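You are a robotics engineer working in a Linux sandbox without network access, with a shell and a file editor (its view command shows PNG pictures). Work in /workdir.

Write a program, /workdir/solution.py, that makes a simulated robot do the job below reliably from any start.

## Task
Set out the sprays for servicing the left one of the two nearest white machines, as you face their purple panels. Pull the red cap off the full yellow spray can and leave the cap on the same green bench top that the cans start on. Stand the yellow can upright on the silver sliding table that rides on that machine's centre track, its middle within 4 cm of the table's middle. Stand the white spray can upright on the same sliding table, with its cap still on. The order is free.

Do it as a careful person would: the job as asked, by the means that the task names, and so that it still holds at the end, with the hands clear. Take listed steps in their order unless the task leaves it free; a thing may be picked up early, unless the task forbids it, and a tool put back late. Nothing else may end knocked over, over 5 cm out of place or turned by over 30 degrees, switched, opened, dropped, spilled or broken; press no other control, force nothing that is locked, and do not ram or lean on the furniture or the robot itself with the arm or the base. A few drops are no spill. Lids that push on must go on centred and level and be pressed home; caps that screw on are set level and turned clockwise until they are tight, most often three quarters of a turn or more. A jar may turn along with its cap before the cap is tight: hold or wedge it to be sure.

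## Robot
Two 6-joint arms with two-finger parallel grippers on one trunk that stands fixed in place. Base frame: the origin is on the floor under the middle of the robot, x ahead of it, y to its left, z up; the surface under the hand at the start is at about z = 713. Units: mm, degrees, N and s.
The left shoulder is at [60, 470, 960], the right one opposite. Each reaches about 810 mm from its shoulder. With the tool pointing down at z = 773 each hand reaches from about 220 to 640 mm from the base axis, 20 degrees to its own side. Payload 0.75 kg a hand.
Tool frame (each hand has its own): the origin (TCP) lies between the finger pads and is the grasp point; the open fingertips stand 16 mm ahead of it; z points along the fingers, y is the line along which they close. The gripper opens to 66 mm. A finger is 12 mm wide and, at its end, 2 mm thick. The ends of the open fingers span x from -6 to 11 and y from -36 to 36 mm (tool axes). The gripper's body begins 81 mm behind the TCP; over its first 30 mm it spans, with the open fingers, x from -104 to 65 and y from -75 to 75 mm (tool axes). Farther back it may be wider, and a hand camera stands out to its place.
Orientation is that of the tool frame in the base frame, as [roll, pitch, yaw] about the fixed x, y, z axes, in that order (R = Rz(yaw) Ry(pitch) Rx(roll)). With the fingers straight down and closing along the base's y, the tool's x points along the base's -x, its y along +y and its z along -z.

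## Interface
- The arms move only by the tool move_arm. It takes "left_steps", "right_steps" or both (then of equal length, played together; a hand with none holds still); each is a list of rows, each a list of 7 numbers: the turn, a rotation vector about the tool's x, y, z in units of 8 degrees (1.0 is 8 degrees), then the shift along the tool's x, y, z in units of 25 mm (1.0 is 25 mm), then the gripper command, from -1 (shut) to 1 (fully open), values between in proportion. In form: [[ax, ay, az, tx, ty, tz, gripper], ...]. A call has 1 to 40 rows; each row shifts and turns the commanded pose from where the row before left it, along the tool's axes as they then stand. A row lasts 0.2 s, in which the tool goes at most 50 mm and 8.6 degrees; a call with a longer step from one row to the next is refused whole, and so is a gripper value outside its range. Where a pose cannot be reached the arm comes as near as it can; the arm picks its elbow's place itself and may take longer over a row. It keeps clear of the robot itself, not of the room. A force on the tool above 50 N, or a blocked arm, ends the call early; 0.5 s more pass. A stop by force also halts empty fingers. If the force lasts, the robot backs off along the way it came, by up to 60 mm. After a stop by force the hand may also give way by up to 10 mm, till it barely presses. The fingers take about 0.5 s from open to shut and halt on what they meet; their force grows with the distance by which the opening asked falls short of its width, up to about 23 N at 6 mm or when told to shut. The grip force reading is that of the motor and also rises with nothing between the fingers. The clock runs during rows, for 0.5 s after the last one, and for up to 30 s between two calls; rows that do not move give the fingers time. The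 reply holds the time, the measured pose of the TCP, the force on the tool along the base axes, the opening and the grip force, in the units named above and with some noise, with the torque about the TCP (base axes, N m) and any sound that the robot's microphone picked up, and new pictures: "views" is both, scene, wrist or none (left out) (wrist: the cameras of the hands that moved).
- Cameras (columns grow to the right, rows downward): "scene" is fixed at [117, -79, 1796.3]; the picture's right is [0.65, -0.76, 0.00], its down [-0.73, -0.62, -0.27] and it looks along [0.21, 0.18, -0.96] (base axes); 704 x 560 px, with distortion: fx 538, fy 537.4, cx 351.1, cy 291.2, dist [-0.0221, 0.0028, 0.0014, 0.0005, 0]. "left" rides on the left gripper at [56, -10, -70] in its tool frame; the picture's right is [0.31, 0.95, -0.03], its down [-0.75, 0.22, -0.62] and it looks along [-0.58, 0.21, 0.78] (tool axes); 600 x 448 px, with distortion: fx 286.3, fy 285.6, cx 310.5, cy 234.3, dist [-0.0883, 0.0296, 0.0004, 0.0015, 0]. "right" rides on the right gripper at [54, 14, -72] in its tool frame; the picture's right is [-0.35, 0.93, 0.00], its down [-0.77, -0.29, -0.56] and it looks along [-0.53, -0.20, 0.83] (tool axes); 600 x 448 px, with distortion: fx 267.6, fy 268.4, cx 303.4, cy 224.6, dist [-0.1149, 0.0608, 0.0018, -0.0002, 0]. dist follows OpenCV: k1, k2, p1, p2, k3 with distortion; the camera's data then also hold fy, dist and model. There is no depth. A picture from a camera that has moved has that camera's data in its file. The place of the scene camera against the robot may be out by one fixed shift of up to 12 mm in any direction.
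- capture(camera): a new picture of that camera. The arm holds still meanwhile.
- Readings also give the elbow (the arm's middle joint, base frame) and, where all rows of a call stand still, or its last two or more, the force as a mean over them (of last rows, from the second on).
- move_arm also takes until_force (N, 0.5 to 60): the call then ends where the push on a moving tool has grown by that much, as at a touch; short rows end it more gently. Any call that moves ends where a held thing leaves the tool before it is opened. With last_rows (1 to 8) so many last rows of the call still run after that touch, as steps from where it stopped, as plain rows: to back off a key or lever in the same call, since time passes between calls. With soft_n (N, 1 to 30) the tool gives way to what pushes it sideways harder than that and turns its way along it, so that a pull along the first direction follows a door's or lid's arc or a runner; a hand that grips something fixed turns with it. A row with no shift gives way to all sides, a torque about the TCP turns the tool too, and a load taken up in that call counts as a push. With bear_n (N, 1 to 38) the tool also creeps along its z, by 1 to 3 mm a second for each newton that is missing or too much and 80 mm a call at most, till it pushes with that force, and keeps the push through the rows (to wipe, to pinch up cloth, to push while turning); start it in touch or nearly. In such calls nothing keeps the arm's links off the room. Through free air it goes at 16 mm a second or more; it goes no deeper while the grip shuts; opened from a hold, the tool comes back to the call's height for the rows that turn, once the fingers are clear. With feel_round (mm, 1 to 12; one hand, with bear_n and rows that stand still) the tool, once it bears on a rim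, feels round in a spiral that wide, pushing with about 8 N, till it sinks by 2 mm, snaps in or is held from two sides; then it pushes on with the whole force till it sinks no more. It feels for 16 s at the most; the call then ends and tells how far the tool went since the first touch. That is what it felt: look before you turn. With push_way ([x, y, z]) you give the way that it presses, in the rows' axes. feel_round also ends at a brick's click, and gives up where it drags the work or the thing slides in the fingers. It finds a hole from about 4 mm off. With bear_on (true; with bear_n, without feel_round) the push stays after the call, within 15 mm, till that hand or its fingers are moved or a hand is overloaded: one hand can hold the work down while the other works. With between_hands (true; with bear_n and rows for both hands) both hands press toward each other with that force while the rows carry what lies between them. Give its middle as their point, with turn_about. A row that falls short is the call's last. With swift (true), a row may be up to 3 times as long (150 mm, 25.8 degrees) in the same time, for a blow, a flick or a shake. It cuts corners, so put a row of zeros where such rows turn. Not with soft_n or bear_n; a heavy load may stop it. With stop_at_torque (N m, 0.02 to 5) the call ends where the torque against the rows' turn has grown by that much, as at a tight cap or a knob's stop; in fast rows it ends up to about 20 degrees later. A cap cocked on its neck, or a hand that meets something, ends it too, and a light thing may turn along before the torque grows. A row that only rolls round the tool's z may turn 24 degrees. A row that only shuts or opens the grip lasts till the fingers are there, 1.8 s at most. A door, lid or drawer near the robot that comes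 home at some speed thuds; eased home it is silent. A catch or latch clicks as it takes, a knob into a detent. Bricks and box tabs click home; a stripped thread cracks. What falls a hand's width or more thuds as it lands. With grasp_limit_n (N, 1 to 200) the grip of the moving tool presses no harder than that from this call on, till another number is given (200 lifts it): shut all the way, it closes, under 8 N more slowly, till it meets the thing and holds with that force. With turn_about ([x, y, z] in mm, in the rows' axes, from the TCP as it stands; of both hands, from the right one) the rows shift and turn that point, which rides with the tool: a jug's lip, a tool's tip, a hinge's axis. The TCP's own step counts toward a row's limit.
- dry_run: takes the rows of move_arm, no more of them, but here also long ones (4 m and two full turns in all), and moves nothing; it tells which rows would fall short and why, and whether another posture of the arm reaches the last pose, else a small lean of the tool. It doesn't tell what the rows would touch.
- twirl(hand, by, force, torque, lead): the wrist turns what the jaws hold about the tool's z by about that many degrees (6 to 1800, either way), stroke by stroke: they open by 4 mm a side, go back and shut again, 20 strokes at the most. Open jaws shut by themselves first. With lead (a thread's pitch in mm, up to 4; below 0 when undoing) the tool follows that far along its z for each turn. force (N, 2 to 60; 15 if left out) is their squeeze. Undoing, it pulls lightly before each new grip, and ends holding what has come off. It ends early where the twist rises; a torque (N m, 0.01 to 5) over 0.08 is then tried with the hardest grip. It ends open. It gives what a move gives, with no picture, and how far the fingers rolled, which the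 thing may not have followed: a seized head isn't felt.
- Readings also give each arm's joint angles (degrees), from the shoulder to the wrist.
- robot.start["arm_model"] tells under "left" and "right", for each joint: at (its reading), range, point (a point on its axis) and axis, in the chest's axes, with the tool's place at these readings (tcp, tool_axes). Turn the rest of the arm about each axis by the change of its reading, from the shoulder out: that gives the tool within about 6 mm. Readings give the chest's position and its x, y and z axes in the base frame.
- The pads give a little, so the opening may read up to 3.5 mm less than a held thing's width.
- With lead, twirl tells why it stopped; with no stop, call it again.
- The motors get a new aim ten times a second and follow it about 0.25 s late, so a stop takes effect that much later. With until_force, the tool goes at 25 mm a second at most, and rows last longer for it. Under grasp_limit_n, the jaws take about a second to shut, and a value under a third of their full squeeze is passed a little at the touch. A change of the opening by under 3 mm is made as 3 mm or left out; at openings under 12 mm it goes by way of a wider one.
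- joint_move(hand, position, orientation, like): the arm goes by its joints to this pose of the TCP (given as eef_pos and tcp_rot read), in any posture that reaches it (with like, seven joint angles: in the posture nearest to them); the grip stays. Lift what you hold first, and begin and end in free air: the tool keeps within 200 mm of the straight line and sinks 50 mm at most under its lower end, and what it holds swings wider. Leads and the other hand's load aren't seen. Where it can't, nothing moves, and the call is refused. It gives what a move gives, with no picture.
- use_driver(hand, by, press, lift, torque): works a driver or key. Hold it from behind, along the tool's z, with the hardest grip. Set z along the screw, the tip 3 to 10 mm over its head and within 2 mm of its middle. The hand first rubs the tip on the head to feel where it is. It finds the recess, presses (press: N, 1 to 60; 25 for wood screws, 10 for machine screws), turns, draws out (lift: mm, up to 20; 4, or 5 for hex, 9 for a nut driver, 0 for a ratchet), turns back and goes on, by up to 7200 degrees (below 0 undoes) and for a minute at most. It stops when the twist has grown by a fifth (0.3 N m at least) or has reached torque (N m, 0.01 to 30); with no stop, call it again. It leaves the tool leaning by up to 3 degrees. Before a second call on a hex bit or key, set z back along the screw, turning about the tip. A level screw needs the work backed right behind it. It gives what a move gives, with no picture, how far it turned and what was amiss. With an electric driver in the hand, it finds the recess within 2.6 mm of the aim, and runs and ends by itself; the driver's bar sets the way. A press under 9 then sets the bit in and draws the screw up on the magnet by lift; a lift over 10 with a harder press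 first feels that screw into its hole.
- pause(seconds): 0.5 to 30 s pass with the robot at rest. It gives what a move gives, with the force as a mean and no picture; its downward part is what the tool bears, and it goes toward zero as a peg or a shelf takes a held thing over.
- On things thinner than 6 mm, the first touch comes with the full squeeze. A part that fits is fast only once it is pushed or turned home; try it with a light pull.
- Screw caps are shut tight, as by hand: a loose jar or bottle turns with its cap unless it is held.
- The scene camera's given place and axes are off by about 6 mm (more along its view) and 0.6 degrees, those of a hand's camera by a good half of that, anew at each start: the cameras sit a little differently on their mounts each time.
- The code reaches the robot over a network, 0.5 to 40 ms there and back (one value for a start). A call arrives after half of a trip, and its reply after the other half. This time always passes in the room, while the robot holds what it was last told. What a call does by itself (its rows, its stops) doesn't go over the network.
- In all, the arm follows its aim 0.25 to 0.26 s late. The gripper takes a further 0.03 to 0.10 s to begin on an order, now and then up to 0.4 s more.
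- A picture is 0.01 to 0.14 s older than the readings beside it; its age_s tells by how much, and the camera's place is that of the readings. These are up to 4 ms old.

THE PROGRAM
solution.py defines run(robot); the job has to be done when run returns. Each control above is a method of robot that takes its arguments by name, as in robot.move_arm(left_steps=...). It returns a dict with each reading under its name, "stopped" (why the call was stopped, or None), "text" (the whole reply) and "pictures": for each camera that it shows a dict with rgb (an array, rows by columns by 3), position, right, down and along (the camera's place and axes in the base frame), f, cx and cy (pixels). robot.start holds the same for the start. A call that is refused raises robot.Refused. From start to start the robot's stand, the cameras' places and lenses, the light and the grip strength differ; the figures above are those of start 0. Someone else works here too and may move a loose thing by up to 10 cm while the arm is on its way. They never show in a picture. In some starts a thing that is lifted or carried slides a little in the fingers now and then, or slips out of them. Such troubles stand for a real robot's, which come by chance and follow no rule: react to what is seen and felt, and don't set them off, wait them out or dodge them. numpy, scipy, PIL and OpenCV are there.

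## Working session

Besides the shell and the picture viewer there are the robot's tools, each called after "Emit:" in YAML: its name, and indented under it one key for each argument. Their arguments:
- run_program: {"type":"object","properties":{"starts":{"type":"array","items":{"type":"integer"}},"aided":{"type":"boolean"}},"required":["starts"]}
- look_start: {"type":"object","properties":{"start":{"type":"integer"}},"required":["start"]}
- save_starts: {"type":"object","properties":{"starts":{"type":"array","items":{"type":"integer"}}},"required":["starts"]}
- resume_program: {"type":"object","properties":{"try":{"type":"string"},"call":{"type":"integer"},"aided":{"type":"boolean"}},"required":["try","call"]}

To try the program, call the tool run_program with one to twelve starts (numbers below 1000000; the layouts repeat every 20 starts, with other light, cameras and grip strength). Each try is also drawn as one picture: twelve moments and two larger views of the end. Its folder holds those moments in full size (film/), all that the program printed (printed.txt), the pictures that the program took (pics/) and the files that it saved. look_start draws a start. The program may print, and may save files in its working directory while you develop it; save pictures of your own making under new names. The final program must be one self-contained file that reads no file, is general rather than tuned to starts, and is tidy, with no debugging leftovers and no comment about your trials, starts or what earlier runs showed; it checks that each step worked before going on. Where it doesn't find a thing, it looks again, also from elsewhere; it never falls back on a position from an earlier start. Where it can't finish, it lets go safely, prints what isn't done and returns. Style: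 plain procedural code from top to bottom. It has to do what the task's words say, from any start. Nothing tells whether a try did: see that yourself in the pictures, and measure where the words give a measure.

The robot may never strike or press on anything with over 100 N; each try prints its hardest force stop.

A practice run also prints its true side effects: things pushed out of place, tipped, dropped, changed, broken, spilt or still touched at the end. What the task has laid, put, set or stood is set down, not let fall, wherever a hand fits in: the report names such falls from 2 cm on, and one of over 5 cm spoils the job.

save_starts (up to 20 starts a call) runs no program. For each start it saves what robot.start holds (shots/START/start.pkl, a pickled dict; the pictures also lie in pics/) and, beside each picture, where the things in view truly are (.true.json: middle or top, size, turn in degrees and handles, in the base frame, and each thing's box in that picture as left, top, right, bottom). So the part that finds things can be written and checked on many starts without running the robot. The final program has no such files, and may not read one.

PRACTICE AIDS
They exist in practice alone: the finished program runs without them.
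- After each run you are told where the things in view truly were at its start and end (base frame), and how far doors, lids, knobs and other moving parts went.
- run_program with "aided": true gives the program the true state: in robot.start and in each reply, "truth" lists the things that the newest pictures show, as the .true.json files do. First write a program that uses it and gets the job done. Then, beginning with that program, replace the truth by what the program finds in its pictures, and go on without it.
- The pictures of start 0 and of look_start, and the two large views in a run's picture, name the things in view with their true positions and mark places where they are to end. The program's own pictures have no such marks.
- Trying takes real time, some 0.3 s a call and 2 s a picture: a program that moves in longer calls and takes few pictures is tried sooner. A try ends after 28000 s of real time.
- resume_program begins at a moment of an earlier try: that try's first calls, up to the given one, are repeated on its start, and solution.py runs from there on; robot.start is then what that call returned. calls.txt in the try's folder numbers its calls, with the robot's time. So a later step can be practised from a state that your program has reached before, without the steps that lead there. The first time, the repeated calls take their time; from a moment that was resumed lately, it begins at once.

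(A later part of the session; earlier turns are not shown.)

Emit:
run_program:
  starts: [3,6,22,24,27,28,29,30,31,32,33,34]
  aided: true

```text
start 3: the program ran to its end; ended at 62 s after 43 calls; force stops 0; side effects: stock can is still touched; picture: runs/012_start3/film.png
truly, at the start (base frame, mm): lubricant can middle [394.0, -96.0, 897.0], turned -73.0 degrees; first finished robot table middle [677.0, 119.0, 977.0], slid to 0.0 (shut 0.0, open 301.0); flux cleaner can middle [386.0, 80.0, 872.0], turned 166.0 degrees; can cap middle [386.0, 80.0, 951.0], turned 166.0 degrees; can cap middle [394.0, -96.0, 1002.0], turned -73.0 degrees; second finished robot emergency stop middle [523.0, -674.0, 925.0], slid to 0.0 (shut 0.0, open 8.0); first finished robot emergency stop middle [484.0, 320.0, 925.0], slid to 0.0 (shut 0.0, open 8.0); second finished robot start button middle [499.0, -676.0, 864.0], slid to -0.0 (shut 0.0, open 4.0); first finished robot start button middle [461.0, 319.0, 864.0], slid to -0.0 (shut 0.0, open 4.0)
truly, at the end (base frame, mm): lubricant can middle [394.0, -96.0, 897.0], turned -73.0 degrees; first finished robot table middle [677.0, 119.0, 977.0], slid to 0.0 (shut 0.0, open 301.0); flux cleaner can middle [385.0, 80.0, 872.0], turned 167.0 degrees; can cap middle [385.0, 80.0, 951.0], turned 167.0 degrees; can cap middle [394.0, -96.0, 1002.0], turned -73.0 degrees; first finished robot start button middle [461.0, 319.0, 864.0], slid to -0.0 (shut 0.0, open 4.0); first finished robot emergency stop middle [484.0, 320.0, 925.0], slid to 0.0 (shut 0.0, open 8.0); second finished robot emergency stop middle [523.0, -674.0, 925.0], slid to 0.0 (shut 0.0, open 8.0)
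truly, parts that move: first finished robot table slides from 0 (shut) to 301 (open) mm: 0 at the start, 0 to 0 on the way, 0 at the end; second finished robot emergency stop slides from 0 (shut) to 8 (open) mm: 0 at the start, 0 to 0 on the way, 0 at the end; first finished robot emergency stop slides from 0 (shut) to 8 (open) mm: 0 at the start, 0 to 0 on the way, 0 at the end; second finished robot start button slides from 0 (shut) to 4 (open) mm: -0 at the start, -0 to -0 on the way, -0 at the end; first finished robot start button slides from 0 (shut) to 4 (open) mm: -0 at the start, -0 to -0 on the way, -0 at the end
tion.py", line 1093, in move_to_table
    start, near = (*can.shape[:2], can.foot + 5, grip.azimuth), (*grip.lift_at, can.foot + 20, grip.azimuth)
                                                                  ^^^^^^^^^^^^
AttributeError: 'types.SimpleNamespace' object has no attribute 'lift_at'

start 6: the program ran to its end; ended at 57 s after 43 calls; force stops 0; side effects: stock can is still touched; picture: runs/012_start6/film.png
truly, at the start (base frame, mm): lubricant can middle [420.0, 37.0, 889.0], turned -94.0 degrees; first finished robot table middle [734.0, 199.0, 969.0], slid to 0.0 (shut 0.0, open 300.0); flux cleaner can middle [445.0, 207.0, 864.0], turned 172.0 degrees; can cap middle [445.0, 207.0, 942.0], turned 172.0 degrees; second finished robot emergency stop middle [463.0, -561.0, 917.0], slid to 0.0 (shut 0.0, open 8.0); can cap middle [420.0, 37.0, 993.0], turned -94.0 degrees; second finished robot start button middle [440.0, -558.0, 857.0], slid to -0.0 (shut 0.0, open 4.0)
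truly, at the end (base frame, mm): lubricant can middle [420.0, 37.0, 889.0], turned -94.0 degrees; first finished robot table middle [734.0, 199.0, 969.0], slid to 0.0 (shut 0.0, open 300.0); flux cleaner can middle [446.0, 207.0, 864.0], turned 173.0 degrees; can cap middle [446.0, 207.0, 942.0], turned 173.0 degrees; can cap middle [420.0, 37.0, 993.0], turned -94.0 degrees; first finished robot start button middle [551.0, 429.0, 857.0], slid to -0.0 (shut 0.0, open 4.0); first finished robot emergency stop middle [575.0, 427.0, 917.0], slid to 0.0 (shut 0.0, open 8.0); second finished robot emergency stop middle [463.0, -561.0, 917.0], slid to 0.0 (shut 0.0, open 8.0); second finished robot start button middle [440.0, -558.0, 857.0], slid to -0.0 (shut 0.0, open 4.0)
truly, parts that move: first finished robot table slides from 0 (shut) to 300 (open) mm: 0 at the start, 0 to 0 on the way, 0 at the end; second finished robot emergency stop slides from 0 (shut) to 8 (open) mm: 0 at the start, 0 to 0 on the way, 0 at the end; second finished robot start button slides from 0 (shut) to 4 (open) mm: -0 at the start, -0 to -0 on the way, -0 at the end; first finished robot emergency stop slides from 0 (shut) to 8 (open) mm: 0 at the start, 0 to 0 on the way, 0 at the end; first finished robot start button slides from 0 (shut) to 4 (open) mm: -0 at the start, -0 to -0 on the way, -0 at the end
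tion.py", line 1093, in move_to_table
    start, near = (*can.shape[:2], can.foot + 5, grip.azimuth), (*grip.lift_at, can.foot + 20, grip.azimuth)
                                                                  ^^^^^^^^^^^^
AttributeError: 'types.SimpleNamespace' object has no attribute 'lift_at'

start 22: the program ran to its end; ended at 62 s after 37 calls; force stops 0; side effects: stock can is still touched; picture: runs/012_start22/film.png
truly, at the start (base frame, mm): lubricant can middle [322.0, -96.0, 830.0], turned -62.0 degrees; first finished robot table middle [596.0, 89.0, 905.0], slid to 0.0 (shut 0.0, open 276.0); flux cleaner can middle [334.0, 52.0, 807.0], turned -168.0 degrees; can cap middle [322.0, -96.0, 923.0], turned -62.0 degrees; can cap middle [334.0, 52.0, 877.0], turned -168.0 degrees; first finished robot emergency stop middle [421.0, 277.0, 857.0], slid to 0.0 (shut 0.0, open 8.0); first finished robot start button middle [399.0, 276.0, 802.0], slid to -0.0 (shut 0.0, open 4.0)
truly, at the end (base frame, mm): lubricant can middle [322.0, -96.0, 830.0], turned -62.0 degrees; first finished robot table middle [596.0, 89.0, 905.0], slid to 0.0 (shut 0.0, open 276.0); flux cleaner can middle [336.0, 53.0, 807.0], turned -168.0 degrees; can cap middle [338.0, 53.0, 878.0], turned -168.0 degrees; can cap middle [322.0, -96.0, 923.0], turned -62.0 degrees; second finished robot emergency stop middle [446.0, -638.0, 857.0], slid to 0.0 (shut 0.0, open 8.0)
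truly, parts that move: first finished robot table slides from 0 (shut) to 276 (open) mm: 0 at the start, 0 to 0 on the way, 0 at the end; first finished robot emergency stop slides from 0 (shut) to 8 (open) mm: 0 at the start, 0 to 0 on the way, 0 at the end; first finished robot start button slides from 0 (shut) to 4 (open) mm: -0 at the start, -0 to -0 on the way, -0 at the end; second finished robot emergency stop slides from 0 (shut) to 8 (open) mm: 0 at the start, 0 to 0 on the way, 0 at the end
tion.py", line 1093, in move_to_table
    start, near = (*can.shape[:2], can.foot + 5, grip.azimuth), (*grip.lift_at, can.foot + 20, grip.azimuth)
                                                                  ^^^^^^^^^^^^
AttributeError: 'types.SimpleNamespace' object has no attribute 'lift_at'

start 24: the program ran to its end; ended at 58 s after 38 calls; force stops 0; side effects: stock can is still touched; picture: runs/012_start24/film.png
truly, at the start (base frame, mm): lubricant can middle [313.0, -121.0, 927.0], turned -62.0 degrees; first finished robot table middle [614.0, 94.0, 1003.0], slid to 0.0 (shut 0.0, open 307.0); flux cleaner can middle [314.0, 79.0, 900.0], turned -169.0 degrees; first finished robot emergency stop middle [426.0, 308.0, 949.0], slid to 0.0 (shut 0.0, open 8.0); first finished robot start button middle [402.0, 307.0, 888.0], slid to -0.0 (shut 0.0, open 4.0); second finished robot emergency stop middle [422.0, -709.0, 949.0], slid to 0.0 (shut 0.0, open 8.0); can cap middle [313.0, -121.0, 1040.0], turned -62.0 degrees; second finished robot start button middle [398.0, -709.0, 888.0], slid to -0.0 (shut 0.0, open 4.0); can cap middle [314.0, 79.0, 985.0], turned -169.0 degrees
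truly, at the end (base frame, mm): lubricant can middle [313.0, -121.0, 927.0], turned -62.0 degrees; first finished robot table middle [614.0, 94.0, 1003.0], slid to 0.0 (shut 0.0, open 307.0); flux cleaner can middle [314.0, 79.0, 900.0], turned -169.0 degrees; can cap middle [314.0, 79.0, 985.0], turned -169.0 degrees; can cap middle [313.0, -121.0, 1040.0], turned -62.0 degrees; first finished robot start button middle [402.0, 307.0, 888.0], slid to -0.0 (shut 0.0, open 4.0); first finished robot emergency stop middle [426.0, 308.0, 949.0], slid to 0.0 (shut 0.0, open 8.0); second finished robot emergency stop middle [422.0, -709.0, 949.0], slid to 0.0 (shut 0.0, open 8.0); second finished robot start button middle [398.0, -709.0, 888.0], slid to -0.0 (shut 0.0, open 4.0)
truly, parts that move: first finished robot table slides from 0 (shut) to 307 (open) mm: 0 at the start, 0 to 0 on the way, 0 at the end; first finished robot emergency stop slides from 0 (shut) to 8 (open) mm: 0 at the start, 0 to 0 on the way, 0 at the end; first finished robot start button slides from 0 (shut) to 4 (open) mm: -0 at the start, -0 to -0 on the way, -0 at the end; second finished robot emergency stop slides from 0 (shut) to 8 (open) mm: 0 at the start, 0 to 0 on the way, 0 at the end; second finished robot start button slides from 0 (shut) to 4 (open) mm: -0 at the start, -0 to -0 on the way, -0 at the end; first finished robot tool slide slides from 0 (shut) to 74 (open) mm: 0 at the start, 0 to 0 on the way, 0 at the end
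tion.py", line 1093, in move_to_table
    start, near = (*can.shape[:2], can.foot + 5, grip.azimuth), (*grip.lift_at, can.foot + 20, grip.azimuth)
                                                                  ^^^^^^^^^^^^
AttributeError: 'types.SimpleNamespace' object has no attribute 'lift_at'

start 27: the program ran to its end; ended at 71 s after 37 calls; force stops 0; side effects: stock can is still touched; picture: runs/012_start27/film.png
truly, at the start (base frame, mm): lubricant can middle [277.0, -114.0, 827.0], turned -72.0 degrees; first finished robot table middle [561.0, 53.0, 906.0], slid to 0.0 (shut 0.0, open 280.0); flux cleaner can middle [295.0, 56.0, 804.0], turned -177.0 degrees; can cap middle [277.0, -114.0, 919.0], turned -72.0 degrees; can cap middle [295.0, 56.0, 874.0], turned -177.0 degrees; first finished robot emergency stop middle [407.0, 262.0, 858.0], slid to 0.0 (shut 0.0, open 8.0); first finished robot start button middle [385.0, 264.0, 801.0], slid to -0.0 (shut 0.0, open 4.0)
truly, at the end (base frame, mm): lubricant can middle [277.0, -114.0, 827.0], turned -72.0 degrees; first finished robot table middle [561.0, 53.0, 906.0], slid to 0.0 (shut 0.0, open 280.0); flux cleaner can middle [295.0, 56.0, 804.0], turned -177.0 degrees; can cap middle [295.0, 56.0, 874.0], turned -177.0 degrees; can cap middle [277.0, -114.0, 919.0], turned -72.0 degrees; first finished robot emergency stop middle [407.0, 262.0, 858.0], slid to 0.0 (shut 0.0, open 8.0); second finished robot emergency stop middle [324.0, -662.0, 858.0], slid to 0.0 (shut 0.0, open 8.0)
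truly, parts that move: first finished robot table slides from 0 (shut) to 280 (open) mm: 0 at the start, 0 to 0 on the way, 0 at the end; first finished robot emergency stop slides from 0 (shut) to 8 (open) mm: 0 at the start, 0 to 0 on the way, 0 at the end; first finished robot start button slides from 0 (shut) to 4 (open) mm: -0 at the start, -0 to -0 on the way, -0 at the end; second finished robot emergency stop slides from 0 (shut) to 8 (open) mm: 0 at the start, 0 to 0 on the way, 0 at the end; first finished robot tool slide slides from 0 (shut) to 68 (open) mm: 0 at the start, 0 to 0 on the way, 0 at the end
tion.py", line 1093, in move_to_table
    start, near = (*can.shape[:2], can.foot + 5, grip.azimuth), (*grip.lift_at, can.foot + 20, grip.azimuth)
                                                                  ^^^^^^^^^^^^
AttributeError: 'types.SimpleNamespace' object has no attribute 'lift_at'

start 28: the program ran to its end; ended at 61 s after 36 calls; force stops 0; side effects: stock can is still touched; picture: runs/012_start28/film.png
truly, at the start (base frame, mm): lubricant can middle [310.0, -126.0, 841.0], turned -80.0 degrees; first finished robot table middle [590.0, 48.0, 904.0], slid to 0.0 (shut 0.0, open 276.0); flux cleaner can middle [326.0, 25.0, 815.0], turned 179.0 degrees; can cap middle [310.0, -126.0, 945.0], turned -80.0 degrees; can cap middle [326.0, 25.0, 894.0], turned 179.0 degrees; first finished robot emergency stop middle [422.0, 241.0, 856.0], slid to 0.0 (shut 0.0, open 8.0); first finished robot start button middle [401.0, 241.0, 801.0], slid to -0.0 (shut 0.0, open 4.0)
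truly, at the end (base frame, mm): lubricant can middle [310.0, -126.0, 841.0], turned -80.0 degrees; first finished robot table middle [590.0, 48.0, 904.0], slid to 0.0 (shut 0.0, open 276.0); flux cleaner can middle [328.0, 26.0, 815.0], turned 179.0 degrees; can cap middle [328.0, 25.0, 894.0], turned 179.0 degrees; can cap middle [310.0, -126.0, 945.0], turned -80.0 degrees; second finished robot emergency stop middle [412.0, -672.0, 856.0], slid to 0.0 (shut 0.0, open 8.0)
truly, parts that move: first finished robot table slides from 0 (shut) to 276 (open) mm: 0 at the start, 0 to 0 on the way, 0 at the end; first finished robot emergency stop slides from 0 (shut) to 8 (open) mm: 0 at the start, 0 to 0 on the way, 0 at the end; first finished robot start button slides from 0 (shut) to 4 (open) mm: -0 at the start, -0 to -0 on the way, -0 at the end; second finished robot emergency stop slides from 0 (shut) to 8 (open) mm: 0 at the start, 0 to 0 on the way, 0 at the end; first finished robot tool slide slides from 0 (shut) to 67 (open) mm: 0 at the start, 0 to 0 on the way, 0 at the end
tion.py", line 1093, in move_to_table
    start, near = (*can.shape[:2], can.foot + 5, grip.azimuth), (*grip.lift_at, can.foot + 20, grip.azimuth)
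                                                                  ^^^^^^^^^^^^
AttributeError: 'types.SimpleNamespace' object has no attribute 'lift_at'

start 29: the program ran to its end; ended at 61 s after 35 calls; force stops 0; side effects: stock can is still touched; picture: runs/012_start29/film.png
truly, at the start (base frame, mm): lubricant can middle [290.0, -76.0, 790.0], turned -49.0 degrees; first finished robot table middle [548.0, 131.0, 868.0], slid to 0.0 (shut 0.0, open 269.0); flux cleaner can middle [294.0, 92.0, 768.0], turned -162.0 degrees; can cap middle [290.0, -76.0, 878.0], turned -49.0 degrees; can cap middle [294.0, 92.0, 835.0], turned -162.0 degrees; first finished robot emergency stop middle [369.0, 304.0, 821.0], slid to 0.0 (shut 0.0, open 7.0); first finished robot start button middle [347.0, 302.0, 766.0], slid to -0.0 (shut 0.0, open 4.0)
truly, at the end (base frame, mm): lubricant can middle [290.0, -76.0, 790.0], turned -49.0 degrees; first finished robot table middle [548.0, 131.0, 868.0], slid to 0.0 (shut 0.0, open 269.0); flux cleaner can middle [293.0, 92.0, 768.0], turned -163.0 degrees; can cap middle [293.0, 92.0, 835.0], turned -163.0 degrees; can cap middle [290.0, -76.0, 878.0], turned -49.0 degrees; first finished robot emergency stop middle [369.0, 304.0, 821.0], slid to 0.0 (shut 0.0, open 7.0); second finished robot emergency stop middle [439.0, -585.0, 821.0], slid to 0.0 (shut 0.0, open 7.0); water bottle middle [495.0, 478.0, 789.0], turned -126.0 degrees
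truly, parts that move: first finished robot table slides from 0 (shut) to 269 (open) mm: 0 at the start, 0 to 0 on the way, 0 at the end; first finished robot emergency stop slides from 0 (shut) to 7 (open) mm: 0 at the start, 0 to 0 on the way, 0 at the end; first finished robot start button slides from 0 (shut) to 4 (open) mm: -0 at the start, -0 to -0 on the way, -0 at the end; second finished robot emergency stop slides from 0 (shut) to 7 (open) mm: 0 at the start, 0 to 0 on the way, 0 at the end; first finished robot tool slide slides from 0 (shut) to 65 (open) mm: 0 at the start, 0 to 0 on the way, 0 at the end
tion.py", line 1093, in move_to_table
    start, near = (*can.shape[:2], can.foot + 5, grip.azimuth), (*grip.lift_at, can.foot + 20, grip.azimuth)
                                                                  ^^^^^^^^^^^^
AttributeError: 'types.SimpleNamespace' object has no attribute 'lift_at'

start 30: the program ran to its end; ended at 66 s after 37 calls; force stops 0; side effects: stock can is still touched; picture: runs/012_start30/film.png
truly, at the start (base frame, mm): lubricant can middle [309.0, -197.0, 795.0], turned -63.0 degrees; first finished robot table middle [585.0, -51.0, 864.0], slid to 0.0 (shut 0.0, open 268.0); flux cleaner can middle [321.0, -27.0, 772.0], turned 172.0 degrees; can cap middle [309.0, -197.0, 890.0], turned -63.0 degrees; can cap middle [321.0, -27.0, 843.0], turned 172.0 degrees; first finished robot emergency stop middle [447.0, 155.0, 817.0], slid to 0.0 (shut 0.0, open 7.0); first finished robot start button middle [426.0, 158.0, 763.0], slid to -0.0 (shut 0.0, open 4.0)
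truly, at the end (base frame, mm): lubricant can middle [309.0, -197.0, 795.0], turned -63.0 degrees; first finished robot table middle [585.0, -51.0, 864.0], slid to 0.0 (shut 0.0, open 268.0); flux cleaner can middle [322.0, -27.0, 772.0], turned 172.0 degrees; can cap middle [322.0, -27.0, 843.0], turned 172.0 degrees; can cap middle [309.0, -197.0, 890.0], turned -63.0 degrees; first finished robot emergency stop middle [447.0, 155.0, 817.0], slid to 0.0 (shut 0.0, open 7.0)
truly, parts that move: first finished robot table slides from 0 (shut) to 268 (open) mm: 0 at the start, 0 to 0 on the way, 0 at the end; first finished robot emergency stop slides from 0 (shut) to 7 (open) mm: 0 at the start, 0 to 0 on the way, 0 at the end; first finished robot start button slides from 0 (shut) to 4 (open) mm: -0 at the start, -0 to -0 on the way, -0 at the end; first finished robot tool slide slides from 0 (shut) to 65 (open) mm: 0 at the start, 0 to 0 on the way, 0 at the end
tion.py", line 1093, in move_to_table
    start, near = (*can.shape[:2], can.foot + 5, grip.azimuth), (*grip.lift_at, can.foot + 20, grip.azimuth)
                                                                  ^^^^^^^^^^^^
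AttributeError: 'types.SimpleNamespace' object has no attribute 'lift_at'

start 31: the program ran to its end; ended at 63 s after 41 calls; force stops 0; side effects: stock can is still touched; picture: runs/012_start31/film.png
truly, at the start (base frame, mm): lubricant can middle [297.0, -143.0, 811.0], turned -92.0 degrees; first finished robot table middle [581.0, 4.0, 875.0], slid to 0.0 (shut 0.0, open 268.0); flux cleaner can middle [312.0, 17.0, 787.0], turned -175.0 degrees; can cap middle [297.0, -143.0, 911.0], turned -92.0 degrees; can cap middle [312.0, 17.0, 862.0], turned -175.0 degrees; first finished robot emergency stop middle [440.0, 209.0, 829.0], slid to 0.0 (shut 0.0, open 7.0); first finished robot start button middle [419.0, 211.0, 774.0], slid to -0.0 (shut 0.0, open 4.0)
truly, at the end (base frame, mm): lubricant can middle [297.0, -143.0, 811.0], turned -92.0 degrees; first finished robot table middle [581.0, 4.0, 875.0], slid to 0.0 (shut 0.0, open 268.0); flux cleaner can middle [312.0, 17.0, 787.0], turned -175.0 degrees; can cap middle [312.0, 17.0, 862.0], turned -175.0 degrees; can cap middle [297.0, -143.0, 911.0], turned -92.0 degrees; first finished robot start button middle [419.0, 211.0, 774.0], slid to -0.0 (shut 0.0, open 4.0); first finished robot emergency stop middle [440.0, 209.0, 829.0], slid to 0.0 (shut 0.0, open 7.0); second finished robot emergency stop middle [332.0, -673.0, 829.0], slid to 0.0 (shut 0.0, open 7.0)
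truly, parts that move: first finished robot table slides from 0 (shut) to 268 (open) mm: 0 at the start, 0 to 0 on the way, 0 at the end; first finished robot emergency stop slides from 0 (shut) to 7 (open) mm: 0 at the start, 0 to 0 on the way, 0 at the end; first finished robot start button slides from 0 (shut) to 4 (open) mm: -0 at the start, -0 to -0 on the way, -0 at the end; second finished robot emergency stop slides from 0 (shut) to 7 (open) mm: 0 at the start, 0 to 0 on the way, 0 at the end
tion.py", line 1093, in move_to_table
    start, near = (*can.shape[:2], can.foot + 5, grip.azimuth), (*grip.lift_at, can.foot + 20, grip.azimuth)
                                                                  ^^^^^^^^^^^^
AttributeError: 'types.SimpleNamespace' object has no attribute 'lift_at'

start 32: the program ran to its end; ended at 59 s after 36 calls; force stops 0; side effects: stock can is still touched; picture: runs/012_start32/film.png
truly, at the start (base frame, mm): lubricant can middle [288.0, -89.0, 818.0], turned -65.0 degrees; first finished robot table middle [571.0, 67.0, 888.0], slid to 0.0 (shut 0.0, open 272.0); flux cleaner can middle [311.0, 72.0, 795.0], turned -169.0 degrees; can cap middle [288.0, -89.0, 915.0], turned -65.0 degrees; can cap middle [311.0, 72.0, 868.0], turned -169.0 degrees; first finished robot emergency stop middle [414.0, 264.0, 841.0], slid to 0.0 (shut 0.0, open 8.0); first finished robot start button middle [393.0, 265.0, 786.0], slid to -0.0 (shut 0.0, open 4.0)
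truly, at the end (base frame, mm): lubricant can middle [288.0, -89.0, 818.0], turned -65.0 degrees; first finished robot table middle [571.0, 67.0, 888.0], slid to 0.0 (shut 0.0, open 272.0); flux cleaner can middle [311.0, 72.0, 795.0], turned -169.0 degrees; can cap middle [311.0, 72.0, 868.0], turned -169.0 degrees; can cap middle [288.0, -89.0, 915.0], turned -65.0 degrees; first finished robot start button middle [393.0, 265.0, 786.0], slid to -0.0 (shut 0.0, open 4.0); first finished robot emergency stop middle [414.0, 264.0, 841.0], slid to 0.0 (shut 0.0, open 8.0); second finished robot emergency stop middle [367.0, -635.0, 841.0], slid to 0.0 (shut 0.0, open 8.0)
truly, parts that move: first finished robot table slides from 0 (shut) to 272 (open) mm: 0 at the start, 0 to 0 on the way, 0 at the end; first finished robot emergency stop slides from 0 (shut) to 8 (open) mm: 0 at the start, 0 to 0 on the way, 0 at the end; first finished robot start button slides from 0 (shut) to 4 (open) mm: -0 at the start, -0 to -0 on the way, -0 at the end; second finished robot emergency stop slides from 0 (shut) to 8 (open) mm: 0 at the start, 0 to 0 on the way, 0 at the end; first finished robot tool slide slides from 0 (shut) to 66 (open) mm: 0 at the start, 0 to 0 on the way, 0 at the end
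tion.py", line 1093, in move_to_table
    start, near = (*can.shape[:2], can.foot + 5, grip.azimuth), (*grip.lift_at, can.foot + 20, grip.azimuth)
                                                                  ^^^^^^^^^^^^
AttributeError: 'types.SimpleNamespace' object has no attribute 'lift_at'

start 33: the program ran to its end; ended at 53 s after 37 calls; force stops 0; side effects: stock can is still touched; picture: runs/012_start33/film.png
truly, at the start (base frame, mm): lubricant can middle [339.0, -26.0, 941.0], turned -80.0 degrees; first finished robot table middle [653.0, 187.0, 1026.0], slid to 0.0 (shut 0.0, open 313.0); flux cleaner can middle [351.0, 146.0, 915.0], turned -176.0 degrees; first finished robot emergency stop middle [455.0, 400.0, 972.0], slid to 0.0 (shut 0.0, open 9.0); first finished robot start button middle [430.0, 399.0, 908.0], slid to -0.0 (shut 0.0, open 4.0); second finished robot emergency stop middle [481.0, -637.0, 972.0], slid to 0.0 (shut 0.0, open 9.0); second finished robot start button middle [456.0, -638.0, 908.0], slid to -0.0 (shut 0.0, open 4.0); can cap middle [351.0, 146.0, 996.0], turned -176.0 degrees
truly, at the end (base frame, mm): lubricant can middle [339.0, -26.0, 941.0], turned -80.0 degrees; first finished robot table middle [653.0, 187.0, 1026.0], slid to 0.0 (shut 0.0, open 313.0); flux cleaner can middle [352.0, 146.0, 915.0], turned -176.0 degrees; can cap middle [352.0, 146.0, 996.0], turned -176.0 degrees; can cap middle [339.0, -26.0, 1049.0], turned -80.0 degrees; first finished robot start button middle [430.0, 399.0, 908.0], slid to -0.0 (shut 0.0, open 4.0); first finished robot emergency stop middle [455.0, 400.0, 972.0], slid to 0.0 (shut 0.0, open 9.0); second finished robot emergency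 stop middle [481.0, -637.0, 972.0], slid to 0.0 (shut 0.0, open 9.0); second finished robot start button middle [456.0, -638.0, 908.0], slid to -0.0 (shut 0.0, open 4.0); water bottle middle [647.0, -195.0, 935.0], turned 143.0 degrees; lid middle [647.0, -195.0, 1046.0], turned 143.0 degrees
truly, parts that move: first finished robot table slides from 0 (shut) to 313 (open) mm: 0 at the start, 0 to 0 on the way, 0 at the end; first finished robot emergency stop slides from 0 (shut) to 9 (open) mm: 0 at the start, 0 to 0 on the way, 0 at the end; first finished robot start button slides from 0 (shut) to 4 (open) mm: -0 at the start, -0 to -0 on the way, -0 at the end; second finished robot emergency stop slides from 0 (shut) to 9 (open) mm: 0 at the start, 0 to 0 on the way, 0 at the end; second finished robot start button slides from 0 (shut) to 4 (open) mm: -0 at the start, -0 to -0 on the way, -0 at the end
tion.py", line 1093, in move_to_table
    start, near = (*can.shape[:2], can.foot + 5, grip.azimuth), (*grip.lift_at, can.foot + 20, grip.azimuth)
                                                                  ^^^^^^^^^^^^
AttributeError: 'types.SimpleNamespace' object has no attribute 'lift_at'

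start 34: the program ran to its end; ended at 55 s after 36 calls; force stops 0; side effects: stock can is still touched; picture: runs/012_start34/film.png
truly, at the start (base frame, mm): lubricant can middle [354.0, -87.0, 894.0], turned -89.0 degrees; first finished robot table middle [666.0, 86.0, 978.0], slid to 0.0 (shut 0.0, open 301.0); flux cleaner can middle [382.0, 82.0, 869.0], turned -172.0 degrees; can cap middle [382.0, 82.0, 945.0], turned -172.0 degrees; can cap middle [354.0, -87.0, 994.0], turned -89.0 degrees; second finished robot emergency stop middle [416.0, -683.0, 926.0], slid to 0.0 (shut 0.0, open 8.0); second finished robot start button middle [392.0, -682.0, 865.0], slid to -0.0 (shut 0.0, open 4.0); first finished robot emergency stop middle [500.0, 310.0, 926.0], slid to 0.0 (shut 0.0, open 8.0); first finished robot start button middle [476.0, 311.0, 865.0], slid to -0.0 (shut 0.0, open 4.0)
truly, at the end (base frame, mm): lubricant can middle [354.0, -87.0, 894.0], turned -89.0 degrees; first finished robot table middle [666.0, 86.0, 978.0], slid to 0.0 (shut 0.0, open 301.0); flux cleaner can middle [380.0, 82.0, 869.0], turned -172.0 degrees; can cap middle [380.0, 82.0, 945.0], turned -172.0 degrees; can cap middle [354.0, -87.0, 994.0], turned -89.0 degrees; first finished robot start button middle [476.0, 311.0, 865.0], slid to -0.0 (shut 0.0, open 4.0); first finished robot emergency stop middle [500.0, 310.0, 926.0], slid to 0.0 (shut 0.0, open 8.0); second finished robot emergency stop middle [416.0, -683.0, 926.0], slid to 0.0 (shut 0.0, open 8.0); second finished robot start button middle [392.0, -682.0, 865.0], slid to -0.0 (shut 0.0, open 4.0)
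truly, parts that move: first finished robot table slides from 0 (shut) to 301 (open) mm: 0 at the start, 0 to 0 on the way, 0 at the end; second finished robot emergency stop slides from 0 (shut) to 8 (open) mm: 0 at the start, 0 to 0 on the way, 0 at the end; second finished robot start button slides from 0 (shut) to 4 (open) mm: -0 at the start, -0 to -0 on the way, -0 at the end; first finished robot emergency stop slides from 0 (shut) to 8 (open) mm: 0 at the start, 0 to 0 on the way, 0 at the end; first finished robot start button slides from 0 (shut) to 4 (open) mm: -0 at the start, -0 to -0 on the way, -0 at the end
tion.py", line 1093, in move_to_table
    start, near = (*can.shape[:2], can.foot + 5, grip.azimuth), (*grip.lift_at, can.foot + 20, grip.azimuth)
                                                                  ^^^^^^^^^^^^
AttributeError: 'types.SimpleNamespace' object has no attribute 'lift_at'
```

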